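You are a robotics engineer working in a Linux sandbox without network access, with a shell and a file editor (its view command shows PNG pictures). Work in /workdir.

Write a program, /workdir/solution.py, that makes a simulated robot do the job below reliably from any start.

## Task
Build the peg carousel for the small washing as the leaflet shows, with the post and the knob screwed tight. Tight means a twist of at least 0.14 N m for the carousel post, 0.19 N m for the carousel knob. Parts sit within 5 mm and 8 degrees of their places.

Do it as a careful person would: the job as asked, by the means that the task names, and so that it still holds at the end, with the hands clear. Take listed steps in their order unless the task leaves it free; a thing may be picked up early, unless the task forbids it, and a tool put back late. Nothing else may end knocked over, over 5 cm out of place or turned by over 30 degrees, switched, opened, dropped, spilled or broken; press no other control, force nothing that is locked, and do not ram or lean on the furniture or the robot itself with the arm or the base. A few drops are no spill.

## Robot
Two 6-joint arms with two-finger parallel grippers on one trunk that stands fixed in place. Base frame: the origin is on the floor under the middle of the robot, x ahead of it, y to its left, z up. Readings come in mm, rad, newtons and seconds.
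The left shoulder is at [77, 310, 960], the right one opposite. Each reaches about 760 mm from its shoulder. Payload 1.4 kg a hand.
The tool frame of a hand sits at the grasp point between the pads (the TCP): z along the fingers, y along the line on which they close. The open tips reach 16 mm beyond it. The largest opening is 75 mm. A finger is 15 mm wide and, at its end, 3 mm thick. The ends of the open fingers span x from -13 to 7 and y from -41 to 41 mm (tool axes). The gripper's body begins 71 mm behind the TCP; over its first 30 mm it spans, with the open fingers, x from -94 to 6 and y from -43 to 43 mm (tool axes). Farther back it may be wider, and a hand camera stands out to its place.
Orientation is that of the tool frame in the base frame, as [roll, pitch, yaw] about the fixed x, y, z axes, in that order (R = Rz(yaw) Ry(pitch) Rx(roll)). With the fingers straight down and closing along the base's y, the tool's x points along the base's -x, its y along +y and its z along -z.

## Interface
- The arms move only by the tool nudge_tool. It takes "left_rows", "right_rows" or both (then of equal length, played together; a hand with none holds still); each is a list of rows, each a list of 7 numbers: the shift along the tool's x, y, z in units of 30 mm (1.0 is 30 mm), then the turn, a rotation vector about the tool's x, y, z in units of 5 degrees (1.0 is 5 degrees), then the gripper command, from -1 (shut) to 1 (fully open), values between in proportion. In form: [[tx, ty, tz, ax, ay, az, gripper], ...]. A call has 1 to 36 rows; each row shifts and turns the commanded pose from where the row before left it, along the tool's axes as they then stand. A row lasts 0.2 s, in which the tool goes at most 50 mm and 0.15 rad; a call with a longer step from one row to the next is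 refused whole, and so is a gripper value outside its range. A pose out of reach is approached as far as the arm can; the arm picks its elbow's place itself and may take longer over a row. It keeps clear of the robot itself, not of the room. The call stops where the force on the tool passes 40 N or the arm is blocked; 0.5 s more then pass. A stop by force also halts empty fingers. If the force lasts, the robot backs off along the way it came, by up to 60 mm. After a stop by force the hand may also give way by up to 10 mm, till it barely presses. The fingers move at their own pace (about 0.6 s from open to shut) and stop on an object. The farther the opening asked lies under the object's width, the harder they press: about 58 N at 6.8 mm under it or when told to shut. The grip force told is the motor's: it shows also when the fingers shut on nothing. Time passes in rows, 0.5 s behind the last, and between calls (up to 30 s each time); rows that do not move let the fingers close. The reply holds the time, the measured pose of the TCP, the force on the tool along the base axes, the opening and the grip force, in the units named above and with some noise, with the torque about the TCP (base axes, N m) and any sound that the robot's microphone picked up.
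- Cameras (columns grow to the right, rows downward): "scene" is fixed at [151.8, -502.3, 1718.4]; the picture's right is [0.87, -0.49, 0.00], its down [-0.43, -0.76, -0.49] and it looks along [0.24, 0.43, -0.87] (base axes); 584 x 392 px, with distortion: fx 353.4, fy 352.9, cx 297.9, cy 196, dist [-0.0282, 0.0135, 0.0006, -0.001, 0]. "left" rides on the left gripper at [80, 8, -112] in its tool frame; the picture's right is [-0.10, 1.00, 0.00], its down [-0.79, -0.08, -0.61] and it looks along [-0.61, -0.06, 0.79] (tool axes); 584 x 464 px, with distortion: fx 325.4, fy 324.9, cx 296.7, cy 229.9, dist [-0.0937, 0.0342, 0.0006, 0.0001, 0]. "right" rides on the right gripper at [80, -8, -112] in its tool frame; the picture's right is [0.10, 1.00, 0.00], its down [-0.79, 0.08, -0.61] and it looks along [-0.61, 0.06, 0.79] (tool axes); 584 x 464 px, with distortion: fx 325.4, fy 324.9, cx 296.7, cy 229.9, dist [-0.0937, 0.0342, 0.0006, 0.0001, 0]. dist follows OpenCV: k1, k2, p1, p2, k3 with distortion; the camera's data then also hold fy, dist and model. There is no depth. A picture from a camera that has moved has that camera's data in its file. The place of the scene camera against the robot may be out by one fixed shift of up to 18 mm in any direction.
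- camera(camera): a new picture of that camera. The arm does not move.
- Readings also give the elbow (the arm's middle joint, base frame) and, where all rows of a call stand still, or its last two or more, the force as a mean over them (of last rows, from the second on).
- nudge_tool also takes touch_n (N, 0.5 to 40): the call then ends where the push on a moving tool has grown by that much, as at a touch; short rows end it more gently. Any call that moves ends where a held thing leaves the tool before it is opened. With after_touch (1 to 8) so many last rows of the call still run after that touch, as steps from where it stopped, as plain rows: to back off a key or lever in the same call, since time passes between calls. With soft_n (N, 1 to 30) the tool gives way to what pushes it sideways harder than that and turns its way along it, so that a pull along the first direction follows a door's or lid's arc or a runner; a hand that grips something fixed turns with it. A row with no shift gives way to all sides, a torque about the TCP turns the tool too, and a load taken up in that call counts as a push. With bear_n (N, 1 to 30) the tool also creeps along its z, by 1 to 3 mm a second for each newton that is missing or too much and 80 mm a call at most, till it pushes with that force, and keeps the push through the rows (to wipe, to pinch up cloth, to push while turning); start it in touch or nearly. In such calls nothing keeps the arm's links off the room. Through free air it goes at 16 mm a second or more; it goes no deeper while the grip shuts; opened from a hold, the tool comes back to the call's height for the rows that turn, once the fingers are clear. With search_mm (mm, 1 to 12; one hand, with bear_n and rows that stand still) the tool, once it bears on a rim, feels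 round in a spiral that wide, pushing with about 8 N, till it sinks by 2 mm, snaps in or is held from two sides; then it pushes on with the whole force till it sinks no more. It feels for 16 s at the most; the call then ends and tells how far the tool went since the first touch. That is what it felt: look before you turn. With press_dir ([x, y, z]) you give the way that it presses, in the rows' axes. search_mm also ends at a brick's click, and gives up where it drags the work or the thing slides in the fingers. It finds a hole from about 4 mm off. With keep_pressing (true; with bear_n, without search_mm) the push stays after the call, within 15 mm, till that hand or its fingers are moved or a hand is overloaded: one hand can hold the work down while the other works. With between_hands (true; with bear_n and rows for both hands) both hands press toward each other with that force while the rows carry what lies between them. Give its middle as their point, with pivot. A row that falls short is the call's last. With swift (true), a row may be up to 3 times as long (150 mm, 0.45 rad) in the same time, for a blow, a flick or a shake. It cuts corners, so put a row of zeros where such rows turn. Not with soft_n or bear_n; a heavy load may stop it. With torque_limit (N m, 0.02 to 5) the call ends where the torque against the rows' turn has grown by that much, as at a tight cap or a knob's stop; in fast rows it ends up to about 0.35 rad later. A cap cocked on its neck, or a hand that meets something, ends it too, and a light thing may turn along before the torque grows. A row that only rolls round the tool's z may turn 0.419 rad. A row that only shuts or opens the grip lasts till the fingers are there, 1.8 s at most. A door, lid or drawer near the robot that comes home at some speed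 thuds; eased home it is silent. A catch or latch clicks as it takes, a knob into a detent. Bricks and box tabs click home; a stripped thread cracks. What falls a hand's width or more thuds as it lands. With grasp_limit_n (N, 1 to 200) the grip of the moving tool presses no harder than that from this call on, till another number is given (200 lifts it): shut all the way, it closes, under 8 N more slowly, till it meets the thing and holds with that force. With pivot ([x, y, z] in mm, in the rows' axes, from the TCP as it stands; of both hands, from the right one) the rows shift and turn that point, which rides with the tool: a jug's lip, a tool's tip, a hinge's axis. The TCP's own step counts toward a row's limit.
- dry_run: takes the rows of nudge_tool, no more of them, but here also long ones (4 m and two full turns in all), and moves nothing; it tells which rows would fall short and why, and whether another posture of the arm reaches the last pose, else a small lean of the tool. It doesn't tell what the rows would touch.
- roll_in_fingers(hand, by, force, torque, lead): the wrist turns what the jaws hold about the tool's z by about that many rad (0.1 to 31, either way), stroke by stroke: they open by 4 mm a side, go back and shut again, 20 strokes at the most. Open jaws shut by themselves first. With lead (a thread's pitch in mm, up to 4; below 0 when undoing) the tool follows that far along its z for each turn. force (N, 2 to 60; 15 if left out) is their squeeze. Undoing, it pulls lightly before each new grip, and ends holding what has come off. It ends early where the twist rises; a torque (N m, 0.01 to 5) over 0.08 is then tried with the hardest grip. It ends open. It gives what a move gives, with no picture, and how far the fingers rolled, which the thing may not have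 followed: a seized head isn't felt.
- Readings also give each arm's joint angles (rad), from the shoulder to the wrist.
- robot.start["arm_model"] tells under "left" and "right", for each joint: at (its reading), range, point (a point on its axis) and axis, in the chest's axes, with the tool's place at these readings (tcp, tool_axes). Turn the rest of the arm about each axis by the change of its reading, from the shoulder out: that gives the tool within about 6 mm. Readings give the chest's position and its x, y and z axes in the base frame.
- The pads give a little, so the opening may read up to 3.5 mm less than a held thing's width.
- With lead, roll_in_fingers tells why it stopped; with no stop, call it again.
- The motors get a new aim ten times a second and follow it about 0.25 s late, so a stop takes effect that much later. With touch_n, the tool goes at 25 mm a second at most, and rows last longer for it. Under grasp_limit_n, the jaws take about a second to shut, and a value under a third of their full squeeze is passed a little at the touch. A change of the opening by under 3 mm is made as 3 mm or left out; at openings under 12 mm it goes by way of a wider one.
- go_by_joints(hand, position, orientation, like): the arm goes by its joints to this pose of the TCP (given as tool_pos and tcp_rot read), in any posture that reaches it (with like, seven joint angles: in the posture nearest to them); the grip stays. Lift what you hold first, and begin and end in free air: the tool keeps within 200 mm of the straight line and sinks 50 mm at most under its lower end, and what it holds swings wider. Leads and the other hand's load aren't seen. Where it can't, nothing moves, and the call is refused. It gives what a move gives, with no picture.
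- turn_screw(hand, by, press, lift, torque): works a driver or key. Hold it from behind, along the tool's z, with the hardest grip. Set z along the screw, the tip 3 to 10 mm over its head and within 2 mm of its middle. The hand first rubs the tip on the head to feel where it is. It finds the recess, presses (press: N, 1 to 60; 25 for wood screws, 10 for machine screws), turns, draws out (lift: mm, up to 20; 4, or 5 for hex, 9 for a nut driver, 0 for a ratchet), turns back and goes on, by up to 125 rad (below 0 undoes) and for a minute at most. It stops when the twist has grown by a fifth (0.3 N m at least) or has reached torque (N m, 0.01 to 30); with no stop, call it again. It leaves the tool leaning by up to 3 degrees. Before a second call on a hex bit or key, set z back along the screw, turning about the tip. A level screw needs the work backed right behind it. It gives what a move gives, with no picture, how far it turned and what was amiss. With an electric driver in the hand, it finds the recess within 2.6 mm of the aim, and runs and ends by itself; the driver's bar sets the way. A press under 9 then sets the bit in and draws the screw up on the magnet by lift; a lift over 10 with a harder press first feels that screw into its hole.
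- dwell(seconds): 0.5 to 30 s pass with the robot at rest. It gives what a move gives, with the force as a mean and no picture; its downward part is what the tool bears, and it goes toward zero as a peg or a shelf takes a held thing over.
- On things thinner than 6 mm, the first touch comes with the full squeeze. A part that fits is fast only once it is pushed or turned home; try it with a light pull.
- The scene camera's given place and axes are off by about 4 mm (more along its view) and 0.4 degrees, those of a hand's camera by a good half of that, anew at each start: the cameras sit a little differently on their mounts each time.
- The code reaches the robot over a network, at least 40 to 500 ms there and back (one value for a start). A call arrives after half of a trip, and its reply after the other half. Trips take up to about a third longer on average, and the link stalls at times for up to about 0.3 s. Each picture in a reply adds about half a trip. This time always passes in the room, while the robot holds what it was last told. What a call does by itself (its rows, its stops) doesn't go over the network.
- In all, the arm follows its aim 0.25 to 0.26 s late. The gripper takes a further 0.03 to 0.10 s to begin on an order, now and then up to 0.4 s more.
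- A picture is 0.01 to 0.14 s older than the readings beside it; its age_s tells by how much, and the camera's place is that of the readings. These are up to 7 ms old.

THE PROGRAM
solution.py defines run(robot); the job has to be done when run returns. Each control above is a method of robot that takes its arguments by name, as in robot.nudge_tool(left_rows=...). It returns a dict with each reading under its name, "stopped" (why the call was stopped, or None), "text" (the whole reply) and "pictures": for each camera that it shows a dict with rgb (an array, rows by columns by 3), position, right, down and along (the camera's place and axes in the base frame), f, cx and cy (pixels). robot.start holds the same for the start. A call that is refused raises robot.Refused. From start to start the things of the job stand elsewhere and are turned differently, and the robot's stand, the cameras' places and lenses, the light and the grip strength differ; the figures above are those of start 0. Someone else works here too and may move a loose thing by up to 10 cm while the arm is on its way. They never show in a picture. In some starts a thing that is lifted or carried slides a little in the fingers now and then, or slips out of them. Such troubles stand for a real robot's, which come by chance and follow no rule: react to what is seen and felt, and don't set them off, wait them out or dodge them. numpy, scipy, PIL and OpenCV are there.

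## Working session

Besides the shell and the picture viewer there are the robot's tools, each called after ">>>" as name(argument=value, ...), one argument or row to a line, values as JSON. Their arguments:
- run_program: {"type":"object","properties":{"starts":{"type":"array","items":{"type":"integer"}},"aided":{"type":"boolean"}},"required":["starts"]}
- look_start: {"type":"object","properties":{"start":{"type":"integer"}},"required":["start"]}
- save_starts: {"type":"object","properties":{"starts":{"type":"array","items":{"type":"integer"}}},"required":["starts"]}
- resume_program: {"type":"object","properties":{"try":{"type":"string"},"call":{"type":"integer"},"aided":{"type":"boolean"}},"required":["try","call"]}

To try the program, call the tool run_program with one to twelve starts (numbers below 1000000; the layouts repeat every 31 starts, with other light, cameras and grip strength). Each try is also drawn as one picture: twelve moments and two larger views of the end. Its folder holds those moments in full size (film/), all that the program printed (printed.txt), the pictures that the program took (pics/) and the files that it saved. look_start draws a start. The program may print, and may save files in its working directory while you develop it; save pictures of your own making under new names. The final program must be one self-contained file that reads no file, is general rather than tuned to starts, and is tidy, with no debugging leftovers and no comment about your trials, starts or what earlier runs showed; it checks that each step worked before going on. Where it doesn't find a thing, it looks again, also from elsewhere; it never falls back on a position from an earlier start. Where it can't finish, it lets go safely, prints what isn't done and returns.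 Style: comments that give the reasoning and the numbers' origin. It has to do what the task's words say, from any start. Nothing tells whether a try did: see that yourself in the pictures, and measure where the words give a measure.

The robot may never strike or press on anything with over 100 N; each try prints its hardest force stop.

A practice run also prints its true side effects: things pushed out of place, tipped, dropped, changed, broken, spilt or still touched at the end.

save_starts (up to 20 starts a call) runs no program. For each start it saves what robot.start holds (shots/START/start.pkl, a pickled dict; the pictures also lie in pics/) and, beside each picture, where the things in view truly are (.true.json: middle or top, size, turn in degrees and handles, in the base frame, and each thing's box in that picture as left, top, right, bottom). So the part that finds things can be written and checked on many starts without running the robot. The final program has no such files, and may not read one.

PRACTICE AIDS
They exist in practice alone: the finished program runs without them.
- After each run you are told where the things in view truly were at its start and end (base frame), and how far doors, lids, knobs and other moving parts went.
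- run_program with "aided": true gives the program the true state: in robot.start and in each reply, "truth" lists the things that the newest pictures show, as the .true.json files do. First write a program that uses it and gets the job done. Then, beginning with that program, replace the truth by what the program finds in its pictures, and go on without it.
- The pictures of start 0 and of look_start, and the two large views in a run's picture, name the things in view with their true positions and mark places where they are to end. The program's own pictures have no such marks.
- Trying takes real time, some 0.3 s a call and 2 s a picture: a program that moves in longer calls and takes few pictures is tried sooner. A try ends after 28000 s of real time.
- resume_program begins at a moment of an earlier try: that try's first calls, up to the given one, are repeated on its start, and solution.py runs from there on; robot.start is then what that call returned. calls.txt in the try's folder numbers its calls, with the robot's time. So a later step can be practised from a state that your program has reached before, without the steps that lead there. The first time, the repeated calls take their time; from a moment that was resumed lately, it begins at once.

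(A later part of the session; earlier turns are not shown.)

```bash
cd /workdir/dev; cat src/h_job.py
```

```text
# ----------------------------------------------------------------------------------- the job

ORDER = ("dish", "post", "hub", "arm", "disc", "knob", "peg")
# For each screwed part: the twist (N m) that the task asks for, and the length of its thread as the pictures show it sink.
SCREWED = {"post": (0.14, 6.0), "knob": (0.19, 7.2)}
PITCH = 1.25
# For each part: what it sits on, and how high on that.
STACK = {"dish": ("foot", 20), "post": ("foot", 24), "hub": ("post", 150), "disc": ("hub", 38), "knob": ("post", 202)}


class Builder(Mover):
    """The steps of the leaflet."""
    # Spots that cover the table as far as the hands reach, with the middle of each hand's half first.
    SPOTS = {"left": [(370, 490), (500, 490), (280, 490), (400, 620), (400, 360), (460, 220), (560, 350), (540, 630), (300, 200)],
             "right": [(370, -110), (480, 20), (280, -110), (520, -130), (380, -240), (480, 180), (300, 20), (520, -260)]}

    def __init__(self, robot):
        super().__init__(robot)
        self.done = set()  # the foot once it is placed, the screwed parts once they are tight, and the inspection
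        self.turned = dict.fromkeys(SCREWED, 0)

    # Finding

    def missing(self):
        counts = {**KIT, **dict.fromkeys(TRAYS, 1)}
        return [kind for kind, count in counts.items() if len(self.world.all(kind, doubted=False)) < count]

    def scan(self, hand, spot, distance, least_share, heading):
        """Looks at a spot and searches the picture for all that is missing; tells where it isn't sure."""
        try:
            if abs(hand.other.tool()[1, 3] - spot[1]) < 330:
                self.make_way(hand)
            self.watch(hand, np.array([*spot[:2], TRAY_Z + 15]), distance, 0, heading)
        except NoWay:
            return []
        picture = self.rig.shoot(hand)
        self.world.see(picture, hand.side, self.rig.openings(), most=30)
        finder = Finder(self.world, picture, hand.side, self.rig.openings(), least_share)
        finder.find_all()
        note("missing", self.missing(), np.array(finder.hints).round())
        return finder.hints

    def explore(self, hand, kinds, spots, least_share=0.8):
        """Views these spots, and from nearer whatever they hint at, till none of kinds is missing."""
        followed = []
        for spot in spots:
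            distance = 280
            while spot is not None and set(kinds) & set(self.missing()):
                ahead = least_share > 0.7 and distance == 280  # the first views show the parts' long sides
                hints = self.scan(hand, spot, distance, least_share, 0 if ahead else None)
                hints = [p for p in hints if np.linalg.norm(p - BASES[hand.side]) < 650
                         and all(np.linalg.norm(p - q) > 60 for q in followed)]
                spot, distance = next(iter(hints), None), 210
                followed += hints[:1]

    def survey(self):
        """The hands keep over the post's height till it is found, as all other parts are low."""
        world, left, right = self.world, self.hands["left"], self.hands["right"]
        self.explore(right, ("dish", "hub", "disc", "peg", "post", "foot"), self.SPOTS["right"])
        for post in world.all("post", unseen=True):
            self.scan(right, post.T[:3, 3], 280, 0.8, None)
        if world.all("post", doubted=False):
            world.charted = TABLE_Z + 80
            self.fence()
        if world.one("foot"):  # seen by both hands, it ties their errors together
            self.scan(left, world.one("foot").T[:3, 3], 260, 0.8, 0)
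        self.explore(left, ("arm", "knob", "foot"), self.SPOTS["left"])
        for hand in (left, right):
            self.explore(hand, self.missing(), self.SPOTS[hand.side], 0.5)
        if not all(world.one(kind) for kind in ("foot", "post", "peg tray")):
            raise Trouble("not found: " + ", ".join(self.missing()))
        self.fence()
        world.charted = TABLE_Z

    def fence(self):
        """The leaflet stands behind the foot, beyond the trays; a wall along their far edges keeps the hands off it."""
        world = self.world
        far = max(apply(t.T, t.shape.corners)[:, 0].max() for t in world.things if t.kind in (*TRAYS, "foot"))
        T = at(far + 5, world.one("foot").T[1, 3] if world.one("foot") else 200, TABLE_Z)
        world.reset(world.one("leaflet") or world.add("leaflet", T, np.zeros((6, 6))), T, np.zeros((6, 6)))

    def search(self):
        """Finds again what was moved or dropped: round where it was last, then all over the table."""
        world = self.world
        for thing in [t for t in world.things if t.doubted]:
            spot = thing.T[:3, 3]
            nearer = sorted(self.hands.values(), key=lambda h: np.linalg.norm(spot - BASES[h.side]))
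            for hand, turned in ((nearer[0], 0), (nearer[0], 50), (nearer[0], -50), (nearer[1], 0)):
                if thing in world.things and thing.doubted:
                    hints = self.scan(hand, spot, 270, 0.7, bearing(spot - BASES[hand.side]) + turned)
                    self.explore(hand, [thing.kind], hints[:1], 0.6)
            for hand in nearer:
                self.explore(hand, [thing.kind], self.SPOTS[hand.side], 0.5)
        for thing in [t for t in world.things if t.doubted]:
            thing.doubted, thing.unseen = False, True  # the work goes on if a part went in and is nowhere else
            if not thing.fitted:
                world.remove(thing)
        for peg in world.all("peg", turn_known=False):
            if not peg.lies():
                self.read_turn(peg)

    def read_turn(self, peg):
        """Tells how a peg that stands free is turned, from near by and from up to four sides."""
        first, merits = peg.T, np.zeros(len(PEG_TURNS))
        for hand in itertools.islice(self.view_free(apply(peg.T, (0, 0, 25)), 170, 45), 4):
            picture, = self.rig.look([hand], peg)
            merits += self.world.turn_merits(picture, hand.side, self.rig.openings(), peg, yaw_of(inv(first) @ peg.T))
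            best = PEG_TURNS[merits.argmax()]
            note("turn", merits)
            self.world.twist(peg, best - yaw_of(inv(first) @ peg.T))
            if merits.max() > merits[np.abs(wrap(PEG_TURNS - best, 180)) > 20].max() + 0.15:
                return

    def view_free(self, point, distance, pitch):
        """Yields a free hand each time it has got to a new view of a point."""
        hands = sorted((h for h in self.hands.values() if not h.held), key=lambda h: np.linalg.norm(point - h.tool()[:3, 3]))
        for turned, hand in itertools.product((0, 55, -55), hands):
            try:
                self.watch(hand, point, distance, pitch, bearing(point - BASES[hand.side]) + turned)
            except NoWay:
                continue
            yield hand

    def locate(self):
        """Makes sure of where the carousel stands and how it is turned."""
        for hand in self.view_free(self.world.one("dish").T[:3, 3] + 110 * UP, 290, 20):
            if self.world.relocate(self.rig.shoot(hand), hand.side, self.rig.openings()):
                return
        raise Trouble("the carousel can't be made out")

    def confirm(self, thing):
        """Makes sure that a part has stayed in its seat; if no view shows it there, it is searched for."""
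        views = self.view_free(apply(thing.T, thing.shape.middle), 210, 35)
        while not thing.sight and (hand := next(views, None)):
            self.rig.look([hand], thing, *self.world.carousel()[:2])
        if not thing.sight:
            thing.doubted = True
            self.search()
            if thing not in self.world.things:
                raise Trouble(f"the {thing.kind} has come off")

    def inspect(self):
        """Makes sure that all pegs still hang in their eyes; the knob holds the other parts."""
        self.locate()
        for peg in [t for t in self.world.all("peg") if not t.sight]:
            self.confirm(peg)
        self.done.add("inspection")

    # The foot

    def place_foot(self):
        """The arms are short, so the foot is slid to where both hands reach all that has to go on it."""
        self.search()
        world, foot = self.world, self.world.one("foot")
        if foot is None:
            raise Trouble("the foot can't be found")
        room = [(t.shape, inv(t.T)) for t in world.things if t is not foot]

        def effort(T):
            total = 0
            for kind, z in (("dish", 20), ("post", 30), ("hub", 174), ("disc", 212), ("knob", 232), ("arm", 178), ("peg", 162)):
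                out = {"arm": 31 - TENON_X, "peg": 31 - TENON_X + EYE_X}.get(kind, 0)
                seats = [T @ at(z=z, yaw=yaw) @ at(out) for yaw in range(0, 360, 20)]
                costs = [[c.min() for _, _, c in self.costs(hand, world.all(kind), seats)] for hand in self.hands.values()]
                costs = np.minimum(np.min(costs, 0), [150 if t.lies() else 1000 for t in world.all(kind)])
                total += costs.max(initial=0) + costs.sum() / 6
            # The carousel is 150 mm in radius, and beside it the hand needs 85 mm to get down to the last parts.
            nearest = min((apart(T, t.T) for t in world.all("peg") + world.all("arm")), default=235)
            return total + max(235 - nearest, 0) + 0.03 * apart(T, foot.T)

        def way_clear(T):
            rim = foot.shape.skin[foot.shape.skin[:, 2] < 20][::3]
            points = np.concatenate([apply(P, rim) for P in between(foot.T, T)])
            return all(shape.distance(apply(back, points)).min() > 4 for shape, back in room)

        places = [T for T in self.free_places(foot, [at(yaw=yaw_of(foot.T))], 20) if T[2, 3] == TABLE_Z and way_clear(T)]
        efforts = [effort(T) for T in places + [foot.T]]
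        goal = (places + [foot.T])[np.argmin(efforts)]
        note("foot", foot.T[:2, 3], goal[:2, 3], min(efforts), efforts[-1], len(places))
        if apart(goal, foot.T) > 15:
            self.drag_foot(goal)
        self.done.add("foot")

    def drag_foot(self, goal):
        """Slides the foot by its stud. It takes about 12 N, at which the soft arm trails by some 50 mm."""
        world, foot = self.world, self.world.one("foot")
        plan = self.plan([foot], [Target(world, None, goal)])
        if plan is None:
            raise Trouble("no hand can slide the foot")
        hand, _, grasp, _ = plan
        self.grip(hand, foot, grasp)
        aim = world.place(foot)
        for _ in range(6):
            rest = (goal[:3, 3] - world.place(foot)[:3, 3]) * [1, 1, 0]
            if np.linalg.norm(rest) < 8 or not hand.holds():
                break
            aim = moved(aim, rest)
            hand.slide(raised(aim, 10) @ grasp.T, 10)

        def here():
            return at(*world.place(foot)[:2, 3], TABLE_Z, yaw_of(world.place(foot)))

        for _ in range(2):  # takes the pull off, so that the hand doesn't spring on when it opens
            hand.slide(here() @ grasp.T, 10)
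        world.reset(foot, here(), spread([3, 3, 0.05], [0.03, 0.03, 0.01]))
        self.let_go(hand)
        self.rig.look([hand], foot)
        foot.doubted = not foot.sight
        if foot.doubted or apart(foot.T, goal) > 20:
            raise Trouble("the foot didn't get to its place")

    # Mounting

    def targets(self, kind):
        """The free places for a kind of part, with the hub spun by each angle that it may be."""
        world, spins, toll = self.world, (0,), 30
        if kind == "arm":
            places = [(world.one("hub"), T @ at(-TENON_X, 0, 4)) for T in SOCKETS]
            spins = range(-170, 181, 10) if world.all("arm", fitted=True) else spins
        elif kind == "peg":  # should the knob clamp the hub, a spin the other way would undo the screws
            places = [(arm, at(EYE_X, 0, -16, yaw)) for arm in world.all("arm") for yaw in (0, 180)]
            spins, toll = range(-180, 1, 10), 60
        else:
            height = STACK[kind][1] + (SCREWED[kind][1] if kind in SCREWED else 0)
            places = [(world.one(STACK[kind][0]), at(z=height, yaw=yaw)) for yaw in range(0, 360, 15)]
        targets = []
        for parent, T in places:
            gap = min((apart(parent.T @ T, t.T) for t in world.all(kind, fitted=True)), default=50)
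            if gap > 20:  # arms side by side leave room at the other sockets for a hand that comes level
                targets += [Target(world, parent, T, a, (toll + abs(a) / 5) * (a != 0) + 10 * (kind == "arm" and gap > 110))
                            for a in spins]
        return targets

    def choices(self, kind):
        """The loose parts to choose from, in groups. A lying arm goes in as early as it can, while there is room."""
        loose = self.world.all(kind, fitted=False)

        def covers(upper, lower):
            points = np.concatenate([apply(raised(lower.T, z), lower.shape.skin) for z in (6, 14, 22, 30)])
            return upper is not lower and upper.shape.distance(apply(inv(upper.T), points)).min() < 3

        lying = [t for t in loose if t.lies()]
        free = [t for t in lying if not any(covers(upper, t) for upper in loose)]
        above = [t for t in loose if t not in lying and any(covers(t, lower) for lower in lying)]
        standing = [t for t in loose if t not in lying]
        return [group for group in ([free] if self.world.all("arm", fitted=True) else []) + [above, standing, free, lying] if group]

    def fetch(self, kind):
        """Takes a part that can then be brought to a free place, spinning the hub or re-laying the part if need be."""
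        for _ in range(8):
            self.search()
            targets = self.targets(kind)
            for things in self.choices(kind):
                plan = self.plan(things, targets) or self.plan_relay(things, targets)
                if plan:
                    break
            else:
                arms, loose = self.world.all("arm", fitted=True), self.world.all(kind, fitted=False)
                if any(apart(arm.T, thing.T) < 130 for arm in arms for thing in loose):
                    self.spin(-20)  # an arm may hang in the hand's way
                raise Trouble(f"no {kind} is to be found where a hand can take it")
            hand, thing, grasp, target = plan
            if target.spin:
                self.spin(target.spin)
                continue
            self.take(hand, thing, grasp)
            if target.parent:
                return hand
            self.set_down(hand, target.T)
        raise Trouble(f"the {kind} can't be brought within reach")

    def plan_relay(self, things, targets):
        """A plan that lays a part down at a free place, from where a hand can then bring it to one of targets."""
        for thing in things:
            rest = at(z=-self.world.floor(thing.T[:3, 3])) @ at(*-thing.T[:2, 3]) @ thing.T
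            if not thing.lies() and thing.kind in ("peg", "post"):
                continue  # they would topple
            rest = RESTS["arm"][2][0] if thing.kind == "arm" and not thing.lies() else rest
            yaws = range(0, 360, 30) if thing.kind in ("arm", "peg", "post") else (0,)
            ghosts = [Thing(thing.kind, T, None) for T in self.free_places(thing, [at(yaw=a) @ rest for a in yaws], 45)]
            if not ghosts:
                continue
            hands, extra = self.hands.values(), np.array([[target.cost] for target in targets])
            second = np.min([[(c + extra).min() for _, _, c in self.costs(h, ghosts, [t.T for t in targets])] for h in hands], 0)
            first = np.min([next(self.costs(h, [thing], [g.T for g in ghosts]))[2].min(1) for h in hands], 0)
            for k in np.argsort(first + second)[:40]:
                if first[k] + second[k] < np.inf and self.plan([ghosts[k]], targets, ignore=[thing]):
                    plan = self.plan([thing], [Target(self.world, None, ghosts[k].T)])
                    if plan:
                        note("relay", ghosts[k].T[:3, 3])
                        return plan
        return None

    def best_target(self, hand):
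        """The easiest free place for the part as it now sits in the fingers."""
        thing, drop = hand.held, HEIGHTS[hand.held.kind][1]
        local, options, targets = cached(hand_balls, round(hand.width + 16)), [], self.targets(thing.kind)
        if thing.kind == "arm":  # its tenon has 3 degrees of play, which may bring a socket within reach
            targets += [Target(self.world, t.parent, t.seat, 0, t.cost + 30 * abs(lean), lean)
                        for t in targets if not t.spin for lean in (-2.4, -1.2, 1.2, 2.4)]
        for target in targets:
            T = target.T @ inv(thing.T)
            poses = [raised(T, 3), raised(T, 3) @ BACK, raised(T, drop)]
            if thing.kind in SCREWED:  # a place from which the thread can be started is better
                target.cost += min(strain(hand, [target.T @ at(yaw=-45) @ inv(thing.T)]), 50)
            options.append((strain(hand, poses, 0.012) + target.cost + 50 * (target.spin != 0) + self.whim(), poses, target))
        least, best, plan_spin = np.inf, None, functools.cache(self.plan_spin)
        for cost, poses, target in sorted(options, key=lambda o: o[0]):
            if cost < least and all(Room(hand, (), (), target.spin).clearance(hand.joints(T), local) > 0 for T in poses):
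                cost += self.drawback(hand, target, thing.kind, inv(thing.T))
                if cost < least and (not target.spin or plan_spin(target.spin)):
                    least, best = cost, target
        if best is None:
            raise NoWay(f"the {thing.kind} sits so in the fingers that it can't be brought in")
        note("target", least, best.spin, tilt_of(best.lean), best.drawbacks[hand])
        return best

    def mount(self, kind):
        world = self.world
        hand = next((h for h in self.hands.values() if h.held), None) or self.fetch(kind)
        thing, target = hand.held, self.best_target(hand)
        for _ in range(3):
            if target.spin:
                self.spin(target.spin)
                target = self.best_target(hand)
        if target.spin:
            raise NoWay(f"no place for the {kind} comes within reach")
        parent, seat, insertion = target.parent, target.seat, Insertion(self, hand, target, *HEIGHTS[kind][1:])
        self.misses.append((hand, target.T))  # the list is cleared once the step is done
        insertion.run()
        if kind in SCREWED:
            with contextlib.suppress(NoWay):
                self.park(hand.other)  # the turn needs the room
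                insertion.eyes = [hand]
            self.turned[kind] = self.start_thread(hand, parent.T @ raised(seat, -2))
        world.fasten(thing, parent, seat)
        self.let_go(hand)
        self.rig.look(insertion.eyes, thing, *insertion.guides)
        note("after", thing.sight, to_step(inv(parent.T @ seat) @ thing.T) / [1, 1, 1, DEG, DEG, DEG])
        self.confirm(thing)

    # Screwing

    def start_thread(self, hand, T):
        """Turns the held part on as far as the wrist goes, so that it can't topple when it is let go."""
        room, local = Room(hand), cached(hand_balls, round(hand.width + 16))
        poses = (T @ at(yaw=-angle) @ inv(hand.held.T) for angle in range(0, 121, 4))
        poses = list(itertools.takewhile(lambda P: strain(hand, (P, P @ BACK)) < np.inf and all(
            room.clearance(hand.joints(Q), local) > 0 for Q in (P, P @ BACK)), poses))
        note("start thread", 4 * len(poses))
        if len(poses) < 4:
            return 0
        hand.glide(poses + poses[-1:])
        return 4 * (len(poses) - 1)

    def plan_strokes(self, thing):
        """The hand, pitch and headings (falling, as a screw is tightened) of the longest clear stroke."""
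        best = (0,)
        centre, local = at(*thing.T[:3, 3]), cached(hand_balls, ROUND_GRIPS[thing.kind][0] + 14)
        for hand, pitch in itertools.product(self.hands.values(), range(0, 51, 5)):
            room = Room(hand, [thing], ())
            headings = bearing(centre[:3, 3] - BASES[hand.side]) + np.arange(90, -91, -6)

            def free(heading):
                T = centre @ round_grip(thing.kind, heading, pitch)
                return strain(hand, (T, raised(T, 12), raised(T, -10)), 0.065) < np.inf and room.clearance(hand.joints(T), local) > 0.5

            for usable, run in itertools.groupby(headings, free):
                run = list(run)
                if usable and len(run) - pitch / 10 > best[0]:
                    best = (len(run) - pitch / 10, hand, pitch, run)
        if best[0] < 2:
            raise Trouble(f"no hand can turn the {thing.kind}")
        return best[1:]

    def screw(self, kind):
        """Runs a part down in long strokes, and once the twist rises, turns it on in small steps till it is tight.

        The robot's own stop on torque is too coarse for twists as small as its joints' friction. So the twist is read
        at rest after each piece of a stroke, less what it read while the thread ran free.
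        """
        world, thing = self.world, self.world.one(kind)
        (twist_asked, length), width = SCREWED[kind], ROUND_GRIPS[kind][0]
        guides = world.all("dish") + world.all("disc", fitted=True)
        hand, pitch, headings = self.plan_strokes(thing)
        note("strokes", hand.side, pitch, headings[0], headings[-1])
        middle, twists = headings[len(headings) // 2], []

        def grasp(heading, press=0):
            return at(*thing.T[:3, 3] - press * UP) @ round_grip(kind, heading, pitch)

        def stroke(start, end, pace, press=0):
            if hand.glide([grasp(h, press) for h in np.linspace(start, end, 2 + int(abs(end - start) / pace))[1:]]):
                raise Trouble("the hand met something")

        def look():
            """The knob drags the arms round, so they are left out."""
            self.rig.look([hand], *guides, thing, most=0 if kind == "knob" else 8)
            if not any(guide.sight for guide in guides):
                raise Trouble("the carousel isn't where it was")

        def rest():
            """The mm of thread that should be left."""
            return max(length - PITCH * self.turned[kind] / 360, 0)

        def tighten():
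            """One stroke with shut fingers; tells where it ended and whether the part is tight."""
            heading, snug = headings[0], False
            while heading > headings[-1] and len(twists) < 30:
                angle = min(5 if snug else 20 if rest() < 1.6 else 90, heading - headings[-1])
                # The foot turns along at about 0.1 N m, or twice that with all parts on it; each mm of pressing (2 N) adds 0.03.
                press = min((5 if kind == "post" else 1) + 0.7 * len(twists), 10) if snug else 2.5 if kind == "post" else 0.5
                stroke(heading, heading - angle, 2 if snug else 7.5, press)
                heading, self.turned[kind] = heading - angle, self.turned[kind] + angle
                twist = hand.reading("ft_torque")[2] - np.median(hand.idle_twists)
                note("piece", self.turned[kind], twist, hand.reading("ft_torque"), hand.reading("contact_force"))
                if rest() > 1.6:
                    hand.idle_twists.append(hand.reading("ft_torque")[2])
                elif snug or twist > 0.09:  # a free run scatters by 0.04 N m
                    twists.append(twist)
                    # Where the pads slip before the full margin is reached, the mean of several readings has to do.
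                    if twist > twist_asked + (0.06 if snug else 0.14) or len(twists) > 12 and np.mean(twists[-6:]) > twist_asked + 0.015:
                        return heading, True
                    snug = twist > 0.09
            return heading, False

        self.make_way(hand)
        hand.travel(raised(grasp(middle), 12), 75)
        look()
        self.confirm(thing)
        hand.asked = width + 16
        hand.arrive(grasp(middle))
        heading, most = middle, max(self.turned[kind], 360 * length / PITCH) + 720
        while self.turned[kind] < most and len(twists) < 30:
            stroke(heading, headings[0], 7.5)
            hand.set_opening(0)
            if abs(hand.reading("opening") - width + 1) > 3.2:
                raise Trouble(f"the fingers missed the {kind}")
            heading, tight = tighten()
            hand.set_opening(75 if tight else width + 16)
            thing.seat = at(z=STACK[kind][1] + (0 if tight else rest()))
            world.shaken(3 if twists else 1, 5)
            if tight:
                print(f"The {kind} is tight at {twists[-1]:.2f} N m.")
                self.done.add(kind)
                hand.slide(hand.tool() @ BACK)
                for arm in world.all("arm", fitted=True):  # the clamp has levelled them
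                    arm.T = arm.parent.T @ arm.seat
                return self.locate()
            look()
            note("height", thing.T[:3, 3])
        raise Trouble(f"the {kind} doesn't get tight")

    # The whole

    def recover(self, give_back):
        """After a trouble: notes what was dropped, frees the hands and, if so told, puts back what they hold."""
        world = self.world
        for hand in self.hands.values():
            if self.failures > 1:  # a false fit may have misled the filter, so it gets some doubt back
                world.forget(hand.side, slice(0, 21), 0.99, world.PRIOR[:21])
            thing = hand.held
            if thing:
                self.rig.look([hand])
                if not hand.holds() or thing.sight is False and thing.kind == "dish":
                    T = world.place(thing)
                    world.reset(thing, at(*T[:2, 3], world.floor(T[:3, 3]), yaw_of(T)), spread([5, 5, 0.5], [1, 1, 5]))
                    thing.doubted, thing = True, None
            if thing is None and hand.asked < 10:
                hand.set_opening(hand.reading("opening") + 16)
            if Room(hand, (), ()).clearance(world.joints[hand.side], hand.outline()) < 4:
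                T = raised(hand.tool(), HEIGHTS[thing.kind][1]) if thing else hand.tool() @ BACK
                if hand.reaches(T):
                    hand.slide(T, 6)
        if world.all("dish", fitted=True):
            with contextlib.suppress(Trouble):
                self.locate()
        for hand in self.hands.values():
            if hand.held and give_back:
                self.give_back(hand)

    def next_step(self):
        """The name and the doing of the first step of the leaflet that isn't done."""
        if "foot" not in self.done:
            return "placing the foot", self.place_foot
        for kind in ORDER:
            if len(self.world.all(kind, fitted=True)) < KIT[kind]:
                return f"fitting the {kind}", lambda: self.mount(kind)
            if kind in SCREWED and kind not in self.done:
                return f"tightening the {kind}", lambda: self.screw(kind)
        return None if "inspection" in self.done else ("the last look", self.inspect)

    def build(self):
        self.survey()
        for _ in range(70):  # there are 21 steps
            if not self.next_step():
                return
            name, step = self.next_step()
            note("=====", name)
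            try:
                step()
                self.failures, self.misses = 0, []
            except Trouble as trouble:
                print(f"{name}: {trouble}")
                note("TROUBLE", trouble)
                self.failures += 1
                if self.failures == 8:
                    return
                with contextlib.suppress(Trouble):
                    self.recover(give_back=self.failures % (2 if isinstance(trouble, NoWay) else 4) == 0)

    def finish(self):
        """Puts down what is still held, takes the hands away and tells what is left to do."""
        for hand in self.hands.values():
            with contextlib.suppress(Trouble):
                if hand.held:
                    self.recover(give_back=True)
        for hand in [*self.hands.values()] * 2:  # one may have to wait for the other
            with contextlib.suppress(Trouble):
                self.park(hand)
        unseen = ", ".join(t.kind for t in self.world.things if t.unseen)
        if self.next_step():
            print(f"Not done: {self.next_step()[0]} and all after it.")
        else:
            print(f"Fitted, but not to be seen in its place: {unseen}." if unseen else "The carousel is built.")


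def run(robot):
    builder = Builder(robot)
    try:
        builder.build()
    except (Trouble, robot.Refused) as trouble:
        print(f"Stopped: {trouble}")
    builder.finish()


def note(*words):
    pass
```

```bash
cd /workdir/dev; export OMP_NUM_THREADS=1; grep -n SURVEY /workdir/runs/040_start165/log.txt | cut -c1-200; tail -5 /workdir/runs/040_start165/log.txt | cut -c1-200; cat hz.py; ls -la /workdir/runs/040_start165 /workdir/runs/040_start180
```

```text
339:    sv(s); log('SURVEY',listing(W))

[92 256s] EXC prog.Trouble: not found: peg, post, peg tray
[92 256s] foot:22 dish:24 disc:25 hub:24 arm:17 arm:16 arm:16 arm:17 arm:17 arm:18 arm tray knob
[92 256s] CHECKPOINT end 92
[93 260s] 347s real, 260s robot, fitted 0
"""dev harness: call counting, checkpoints, logs"""
import os, traceback
from dl import *
class Counted:
    def __init__(s,robot,n=0): s.rb=robot; s.start=robot.start; s.Refused=robot.Refused; s.n=n; s.truth=robot.start.get('truth'); s.pics=0; s.t=robot.start.get('time_s',0)
    def __getattr__(s,name):
        f=getattr(s.rb,name)
        def g(**k):
            s.n+=1
            try: r=f(**k)
            except s.Refused as e: tape(name,k,str(e)); raise
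            tape(name,k,r)
            if r.get('truth'): s.truth=r['truth']
            if name=='camera': s.pics+=1
            s.t=r.get('time_s',s.t)
            extra=[l for l in r.get('text','').split('\n') if l and not l.startswith(('left_','right_','time_s','chest','truth','left joints','right joints'))]
            if name!='camera' and (extra or r.get('stopped')): log('TEXT',extra,'| stopped' if r.get('stopped') else '')
            return r
        return g
TAPE=[None]
def tape(name,k,r):
    if TAPE[0] is False: return
    if TAPE[0] is None:
        TAPE[0]=open('tape.pkl','wb'); pickle.dump(RB[0].start,TAPE[0]); open('prog_used.py','w').write(open(prog.__file__).read())
    if isinstance(r,dict):
        r=dict(r); r['pictures']={c:dict(p,rgb=cv2.imencode('.png',p['rgb'])[1]) for c,p in (r.get('pictures') or {}).items()} if name=='camera' else {}
    pickle.dump((name,k,r),TAPE[0]); TAPE[0].flush()
LOG=[None]; RB=[None]; LOOKS=[]
def log(*a):
    if LOG[0] is None: LOG[0]=open('log.txt','w')
    print('[%d %.0fs]'%(RB[0].n,RB[0].t) if RB[0] else '',*a,file=LOG[0],flush=True)
def say(*a): log(*a); print(*a)
_fit=World.fit; _see=World.see; FITS=[]
def fit(s,picture,side,thing,others,*a,**k):
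    f=_fit(s,picture,side,thing,others,*a,**k)
    if f.count>=12: FITS.append('%s%s %.2f%s/%.1f'%((thing.kind[:5] if thing else 'fing'),'*' if thing and thing.holder else '',f.quality,'' if f.colour>.6 else '(c%.1f)'%f.colour,np.linalg.norm(f.step[:3])))
    return f
def see(s,picture,side,openings,*a,**k):
    FITS.clear(); r=_see(s,picture,side,openings,*a,**k)
    if RB[0]:
        log('look',len(LOOKS),side,' '.join(FITS)); back=inv(s.tool(side)@s.mount(side))
        LOOKS.append(dict(pic=RB[0].pics,side=side,open=dict(openings),tools={h:back@s.tool(h) for h in BASES},things=[(t.kind,back@s.place(t)) for t in s.things],lens=(picture.focal,picture.centre,picture.dist)))
        TAPE[0] is False or (cv2.imwrite('look%03d.png'%(len(LOOKS)-1),picture.rgb[...,::-1]),pickle.dump(LOOKS[-1],open('looks.pkl','ab')))
    return r
World.fit=fit; World.see=see
def checkpoint(obj,name):
    rig=getattr(obj,'rig',obj); rb=rig.robot; rig.robot=None
    pickle.dump((obj,rb.n),open('ck_%s.pkl'%name,'wb')); rig.robot=rb; log('CHECKPOINT',name,rb.n)
def begin(robot,ck=None):
    if ck:
        obj,n=pickle.load(open(ck,'rb')); RB[0]=Counted(robot,n); rig=getattr(obj,'rig',obj); rig.robot=RB[0]
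        for t in rig.world.things: t.shape=SHAPES[t.kind]
        for h in rig.hands.values(): h.__dict__.setdefault('sure',False)
        return obj
    RB[0]=Counted(robot); return RB[0]
def compare(world,kinds=None):
    out=[]
    for k,T,t in truth_poses(RB[0].truth or []):
        if kinds and k not in kinds or not world.all(k): continue
        c=lambda th:apply(world.place(th),(th.shape.low+th.shape.high)/2)
        th=min(world.all(k),key=lambda th:np.linalg.norm(c(th)-t['centre']))
        out.append('%s %s tilt %s yaw %s d%s'%(k,np.array(t['centre']),t['tilt'],t['yaw'],(c(th)-t['centre']).round(1)))
    return '; '.join(out)
_arr=Hand.arrive
def arrive(s,T,*a,**k):
    q=s.joints(T); r=_arr(s,T,*a,**k)
    log('arrive',s.side,(q/DEG).round(0),s.way,((q-s.world.joints[s.side])/DEG).round(2),'miss',(s.tool()[:3,3]-T[:3,3]).round(1)); return r
Hand.arrive=arrive
def st(h): return '%s p%s op %.1f F%s M%s'%(h.side,h.tool()[:3,3].round(1),h.reading('opening'),h.reading('contact_force'),h.reading('ft_torque'))
def deg(s): return (s*[1,1,1,1/DEG,1/DEG,1/DEG]).round(2)

TROUBLES=[]
def _note(*a):
    if a[0]=='TROUBLE': TROUBLES.append(a)
    log(*[np.round(x,2) if isinstance(x,(np.ndarray,float)) else x for x in a])
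prog.note=_note
def listing(W):
    TP=truth_poses(RB[0].truth or []); out=[]
    for th in W.things:
        c=apply(W.place(th),(th.shape.low+th.shape.high)/2); m=[(np.linalg.norm(c-t['centre']),t) for k,T,t in TP if k==th.kind]
        n=th.kind+('?' if th.doubted else '')+('' if tilt_of(th.T)<3 else '(%.0f)'%tilt_of(th.T))
        if m: d,tt=min(m,key=lambda x:x[0]); out.append('%s:%.0f%s'%(n,d,'' if abs(tt['tilt']-tilt_of(th.T))<5 else '!T'))
        else: out.append(n)
    return ' '.join(out)
def full(robot,stop=None,ck=None,most=5,tmax=2300):
    M=begin(robot,ck) if ck else Builder(begin(robot)); W=M.world; t0=time.time()
    sv=Builder.survey; ns=Builder.next_step
    def survey(s):
        if ck: return
        sv(s); log('SURVEY',listing(W))
        if stop=='survey': raise Trouble('stop')
    last=[None]
    def next_step(s):
        if len(TROUBLES)>most or RB[0].t>tmax: raise Trouble('cap')
        r=ns(s); key=(r and r[0],sum(t.fitted for t in W.things))
        if key!=last[0] and not any(h.held for h in s.hands.values()):
            last[0]=key; checkpoint(s,'%02d%s'%(key[1],'t' if r and 'tight' in r[0] else '' if 'foot' in s.done else 'f'))
            if stop and r and stop in r[0]: raise Trouble('stop')
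        return r
    Builder.survey=survey; Builder.next_step=next_step
    try: M.build()
    except Exception:
        log(traceback.format_exc()); say('EXC',traceback.format_exc().split('\n')[-2][-150:])
    Builder.next_step=ns
    log(listing(W)); checkpoint(M,'end')
    try: M.finish()
    except Exception: log(traceback.format_exc()); say('EXC finish')
    say('%.0fs real, %.0fs robot, fitted %d'%(time.time()-t0,RB[0].t,sum(t.fitted for t in W.things)))

def layout_of(robot):
    import glob
    here=[t['centre'] for t in robot.start['truth'] if t['name']=='drip dish']
    best=[]
    for s in range(31):
        for f in glob.glob('/workdir/shots/%d/pics/*.true.json'%s):
            j=json.load(open(f)); j=j if isinstance(j,list) else j.get('things',j)
            best+=[(np.linalg.norm(np.subtract(t['centre'],h)),s) for t in j if t['name']=='drip dish' for h in here]
    return min(best)[1] if best and min(best)[0]<1.5 else None
def dropping(robot,table):
    """test of the recovery: lets the nth part of a kind fall after that share of its way"""
    lay=layout_of(robot); todo=list(table.get(lay,())); print('layout',lay,todo); carry=Insertion.carry_in
    def carry_in(s):
        key=(s.thing.kind,len(s.world.all(s.thing.kind,fitted=True))+1)
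        for d in [d for d in todo if d[:2]==key][:1]:
            todo.remove(d); h=s.hand; a,b=h.tool(),s.over(s.drop)
            for extra in (0,30,60):
                try:
                    P=between(a,b,5,1); T=raised(P[int(d[2]*(len(P)-1))],extra)
                    if d[2]: s.mover.go(h,T)
                    break
                except NoWay: pass
            log('FORCED DROP',d,h.tool()[:3,3].round()); h.set_opening(40); h.set_opening(0)
        return carry(s)
    Insertion.carry_in=carry_in
/workdir/runs/040_start165:
total 41480
drwxr-xr-x  4 agent agent     4096 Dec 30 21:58 .
drwxr-xr-x 98 agent agent     4096 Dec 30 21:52 ..
-rw-r--r--  1 agent agent     1834 Jan  1  1970 calls.txt
-rw-r--r--  1 agent agent   368291 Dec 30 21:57 ck_end.pkl
drwxr-xr-x  2 agent agent     4096 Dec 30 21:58 film
-rw-r--r--  1 agent agent  1776170 Jan  1  1970 film.png
-rw-r--r--  1 agent agent    20827 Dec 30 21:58 log.txt
-rw-r--r--  1 agent agent   421795 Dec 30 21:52 look000.png
-rw-r--r--  1 agent agent   426892 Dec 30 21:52 look001.png
-rw-r--r--  1 agent agent   421619 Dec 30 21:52 look002.png
-rw-r--r--  1 agent agent   425420 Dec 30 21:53 look003.png
-rw-r--r--  1 agent agent   421691 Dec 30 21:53 look004.png
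-rw-r--r--  1 agent agent   416649 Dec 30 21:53 look005.png
-rw-r--r--  1 agent agent   423718 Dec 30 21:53 look006.png
-rw-r--r--  1 agent agent   424043 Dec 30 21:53 look007.png
-rw-r--r--  1 agent agent   424940 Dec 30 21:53 look008.png
-rw-r--r--  1 agent agent   421290 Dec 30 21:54 look009.png
-rw-r--r--  1 agent agent   425737 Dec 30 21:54 look010.png
-rw-r--r--  1 agent agent   421496 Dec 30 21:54 look011.png
-rw-r--r--  1 agent agent   414166 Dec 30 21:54 look012.png
-rw-r--r--  1 agent agent   411109 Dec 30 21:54 look013.png
-rw-r--r--  1 agent agent   410977 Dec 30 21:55 look014.png
-rw-r--r--  1 agent agent   407673 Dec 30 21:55 look015.png
-rw-r--r--  1 agent agent   408771 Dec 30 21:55 look016.png
-rw-r--r--  1 agent agent   424052 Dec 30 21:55 look017.png
-rw-r--r--  1 agent agent   414011 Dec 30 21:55 look018.png
-rw-r--r--  1 agent agent   412095 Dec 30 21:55 look019.png
-rw-r--r--  1 agent agent   419086 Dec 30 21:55 look020.png
-rw-r--r--  1 agent agent   405634 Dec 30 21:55 look021.png
-rw-r--r--  1 agent agent   402724 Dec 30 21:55 look022.png
-rw-r--r--  1 agent agent   427021 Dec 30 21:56 look023.png
-rw-r--r--  1 agent agent   424534 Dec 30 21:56 look024.png
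-rw-r--r--  1 agent agent   424534 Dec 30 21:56 look025.png
-rw-r--r--  1 agent agent   403104 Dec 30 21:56 look026.png
-rw-r--r--  1 agent agent   425596 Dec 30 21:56 look027.png
-rw-r--r--  1 agent agent   424373 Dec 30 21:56 look028.png
-rw-r--r--  1 agent agent   394918 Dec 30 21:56 look029.png
-rw-r--r--  1 agent agent   414707 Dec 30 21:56 look030.png
-rw-r--r--  1 agent agent   425557 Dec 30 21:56 look031.png
-rw-r--r--  1 agent agent   451213 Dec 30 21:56 look032.png
-rw-r--r--  1 agent agent   407738 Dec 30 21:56 look033.png
-rw-r--r--  1 agent agent   388166 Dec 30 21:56 look034.png
-rw-r--r--  1 agent agent   429100 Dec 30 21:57 look035.png
-rw-r--r--  1 agent agent   427158 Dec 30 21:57 look036.png
-rw-r--r--  1 agent agent   413697 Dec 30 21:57 look037.png
-rw-r--r--  1 agent agent   418055 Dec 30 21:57 look038.png
-rw-r--r--  1 agent agent   419041 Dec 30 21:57 look039.png
-rw-r--r--  1 agent agent   429398 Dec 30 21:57 look040.png
-rw-r--r--  1 agent agent   416811 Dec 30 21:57 look041.png
-rw-r--r--  1 agent agent   416841 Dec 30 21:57 look042.png
-rw-r--r--  1 agent agent   421900 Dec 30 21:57 look043.png
-rw-r--r--  1 agent agent   423302 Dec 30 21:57 look044.png
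-rw-r--r--  1 agent agent    95105 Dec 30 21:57 looks.pkl
drwxr-xr-x  2 agent agent     4096 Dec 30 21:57 pics
-rw-r--r--  1 agent agent      174 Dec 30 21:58 printed.txt
-rw-r--r--  1 agent agent   146559 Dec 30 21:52 prog_used.py
-rw-r--r--  1 agent agent      285 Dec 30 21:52 solution.py
-rw-r--r--  1 agent agent 21095571 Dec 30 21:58 tape.pkl

/workdir/runs/040_start180:
total 84412
drwxr-xr-x  4 agent agent     4096 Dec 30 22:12 .
drwxr-xr-x 98 agent agent     4096 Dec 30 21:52 ..
-rw-r--r--  1 agent agent     7264 Jan  1  1970 calls.txt
-rw-r--r--  1 agent agent   631006 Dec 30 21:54 ck_00.pkl
-rw-r--r--  1 agent agent   630700 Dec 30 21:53 ck_00f.pkl
-rw-r--r--  1 agent agent   632111 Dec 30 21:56 ck_01.pkl
-rw-r--r--  1 agent agent   635922 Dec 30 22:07 ck_02.pkl
-rw-r--r--  1 agent agent   634827 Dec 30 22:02 ck_02t.pkl
-rw-r--r--  1 agent agent   556676 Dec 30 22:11 ck_end.pkl
drwxr-xr-x  2 agent agent     4096 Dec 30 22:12 film
-rw-r--r--  1 agent agent  1616039 Jan  1  1970 film.png
-rw-r--r--  1 agent agent    30195 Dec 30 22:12 log.txt
-rw-r--r--  1 agent agent   408305 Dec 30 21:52 look000.png
-rw-r--r--  1 agent agent   396314 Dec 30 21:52 look001.png
-rw-r--r--  1 agent agent   403419 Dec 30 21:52 look002.png
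-rw-r--r--  1 agent agent   395685 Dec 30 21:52 look003.png
-rw-r--r--  1 agent agent   406530 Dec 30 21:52 look004.png
-rw-r--r--  1 agent agent   406530 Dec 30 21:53 look005.png
-rw-r--r--  1 agent agent   406530 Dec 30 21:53 look006.png
-rw-r--r--  1 agent agent   410946 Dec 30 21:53 look007.png
-rw-r--r--  1 agent agent   387402 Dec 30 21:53 look008.png
-rw-r--r--  1 agent agent   383946 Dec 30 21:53 look009.png
-rw-r--r--  1 agent agent   361217 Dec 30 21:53 look010.png
-rw-r--r--  1 agent agent   361217 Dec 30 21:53 look011.png
-rw-r--r--  1 agent agent   361312 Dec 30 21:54 look012.png
-rw-r--r--  1 agent agent   351446 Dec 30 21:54 look013.png
-rw-r--r--  1 agent agent   366401 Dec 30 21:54 look014.png
-rw-r--r--  1 agent agent   379830 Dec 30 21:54 look015.png
-rw-r--r--  1 agent agent   374072 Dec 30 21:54 look016.png
-rw-r--r--  1 agent agent   374293 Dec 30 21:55 look017.png
-rw-r--r--  1 agent agent   376753 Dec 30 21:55 look018.png
-rw-r--r--  1 agent agent   388861 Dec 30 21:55 look019.png
-rw-r--r--  1 agent agent   385650 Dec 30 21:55 look020.png
-rw-r--r--  1 agent agent   389444 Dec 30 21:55 look021.png
-rw-r--r--  1 agent agent   380223 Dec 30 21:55 look022.png
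-rw-r--r--  1 agent agent   386194 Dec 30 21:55 look023.png
-rw-r--r--  1 agent agent   387366 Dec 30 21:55 look024.png
-rw-r--r--  1 agent agent   378530 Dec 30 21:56 look025.png
-rw-r--r--  1 agent agent   383306 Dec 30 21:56 look026.png
-rw-r--r--  1 agent agent   396121 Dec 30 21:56 look027.png
-rw-r--r--  1 agent agent   392222 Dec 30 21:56 look028.png
-rw-r--r--  1 agent agent   393616 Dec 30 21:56 look029.png
-rw-r--r--  1 agent agent   393773 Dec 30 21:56 look030.png
-rw-r--r--  1 agent agent   369689 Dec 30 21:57 look031.png
-rw-r--r--  1 agent agent   388543 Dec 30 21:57 look032.png
-rw-r--r--  1 agent agent   402449 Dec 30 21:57 look033.png
-rw-r--r--  1 agent agent   390542 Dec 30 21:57 look034.png
-rw-r--r--  1 agent agent   401853 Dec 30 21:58 look035.png
-rw-r--r--  1 agent agent   367580 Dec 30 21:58 look036.png
-rw-r--r--  1 agent agent   382169 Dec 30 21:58 look037.png
-rw-r--r--  1 agent agent   383512 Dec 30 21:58 look038.png
-rw-r--r--  1 agent agent   382591 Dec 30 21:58 look039.png
-rw-r--r--  1 agent agent   405959 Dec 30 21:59 look040.png
-rw-r--r--  1 agent agent   390020 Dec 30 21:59 look041.png
-rw-r--r--  1 agent agent   384968 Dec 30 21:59 look042.png
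-rw-r--r--  1 agent agent   392325 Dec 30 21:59 look043.png
-rw-r--r--  1 agent agent   420122 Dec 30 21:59 look044.png
-rw-r--r--  1 agent agent   418233 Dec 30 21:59 look045.png
-rw-r--r--  1 agent agent   413178 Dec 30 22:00 look046.png
-rw-r--r--  1 agent agent   377953 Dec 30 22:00 look047.png
-rw-r--r--  1 agent agent   403430 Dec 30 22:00 look048.png
-rw-r--r--  1 agent agent   375683 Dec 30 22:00 look049.png
-rw-r--r--  1 agent agent   407565 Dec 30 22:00 look050.png
-rw-r--r--  1 agent agent   405354 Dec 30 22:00 look051.png
-rw-r--r--  1 agent agent   401912 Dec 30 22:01 look052.png
-rw-r--r--  1 agent agent   411043 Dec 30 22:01 look053.png
-rw-r--r--  1 agent agent   372842 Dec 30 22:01 look054.png
-rw-r--r--  1 agent agent   376199 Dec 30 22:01 look055.png
-rw-r--r--  1 agent agent   407185 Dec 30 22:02 look056.png
-rw-r--r--  1 agent agent   432444 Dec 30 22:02 look057.png
-rw-r--r--  1 agent agent   407373 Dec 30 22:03 look058.png
-rw-r--r--  1 agent agent   391580 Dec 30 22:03 look059.png
-rw-r--r--  1 agent agent   403503 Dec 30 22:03 look060.png
-rw-r--r--  1 agent agent   395213 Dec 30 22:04 look061.png
-rw-r--r--  1 agent agent   397162 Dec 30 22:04 look062.png
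-rw-r--r--  1 agent agent   394232 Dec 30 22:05 look063.png
-rw-r--r--  1 agent agent   399501 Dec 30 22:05 look064.png
-rw-r--r--  1 agent agent   394440 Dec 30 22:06 look065.png
-rw-r--r--  1 agent agent   429723 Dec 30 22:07 look066.png
-rw-r--r--  1 agent agent   408168 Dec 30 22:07 look067.png
-rw-r--r--  1 agent agent   425082 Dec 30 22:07 look068.png
-rw-r--r--  1 agent agent   399409 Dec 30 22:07 look069.png
-rw-r--r--  1 agent agent   401533 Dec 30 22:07 look070.png
-rw-r--r--  1 agent agent   401559 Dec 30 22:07 look071.png
-rw-r--r--  1 agent agent   421567 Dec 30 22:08 look072.png
-rw-r--r--  1 agent agent   413805 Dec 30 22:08 look073.png
-rw-r--r--  1 agent agent   412462 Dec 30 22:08 look074.png
-rw-r--r--  1 agent agent   415890 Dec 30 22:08 look075.png
-rw-r--r--  1 agent agent   420274 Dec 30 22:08 look076.png
-rw-r--r--  1 agent agent   373327 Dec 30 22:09 look077.png
-rw-r--r--  1 agent agent   398025 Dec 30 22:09 look078.png
-rw-r--r--  1 agent agent   384849 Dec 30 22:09 look079.png
-rw-r--r--  1 agent agent   399889 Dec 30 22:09 look080.png
-rw-r--r--  1 agent agent   380223 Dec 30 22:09 look081.png
-rw-r--r--  1 agent agent   383047 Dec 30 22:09 look082.png
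-rw-r--r--  1 agent agent   376601 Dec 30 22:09 look083.png
-rw-r--r--  1 agent agent   377596 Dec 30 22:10 look084.png
-rw-r--r--  1 agent agent   379642 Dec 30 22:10 look085.png
-rw-r--r--  1 agent agent   393151 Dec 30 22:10 look086.png
-rw-r--r--  1 agent agent   381633 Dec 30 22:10 look087.png
-rw-r--r--  1 agent agent   369211 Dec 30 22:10 look088.png
-rw-r--r--  1 agent agent   365892 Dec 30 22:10 look089.png
-rw-r--r--  1 agent agent   379309 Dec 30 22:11 look090.png
-rw-r--r--  1 agent agent   363778 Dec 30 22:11 look091.png
-rw-r--r--  1 agent agent   374059 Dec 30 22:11 look092.png
-rw-r--r--  1 agent agent   379060 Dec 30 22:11 look093.png
-rw-r--r--  1 agent agent   348302 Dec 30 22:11 look094.png
-rw-r--r--  1 agent agent   426765 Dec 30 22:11 look095.png
-rw-r--r--  1 agent agent   418106 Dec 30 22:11 look096.png
-rw-r--r--  1 agent agent   426098 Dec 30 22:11 look097.png
-rw-r--r--  1 agent agent   422512 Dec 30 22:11 look098.png
-rw-r--r--  1 agent agent   393102 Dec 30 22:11 looks.pkl
drwxr-xr-x  2 agent agent    12288 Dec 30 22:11 pics
-rw-r--r--  1 agent agent      590 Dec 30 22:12 printed.txt
-rw-r--r--  1 agent agent   146559 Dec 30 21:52 prog_used.py
-rw-r--r--  1 agent agent      285 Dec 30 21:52 solution.py
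-rw-r--r--  1 agent agent 41378195 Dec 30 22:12 tape.pkl
```

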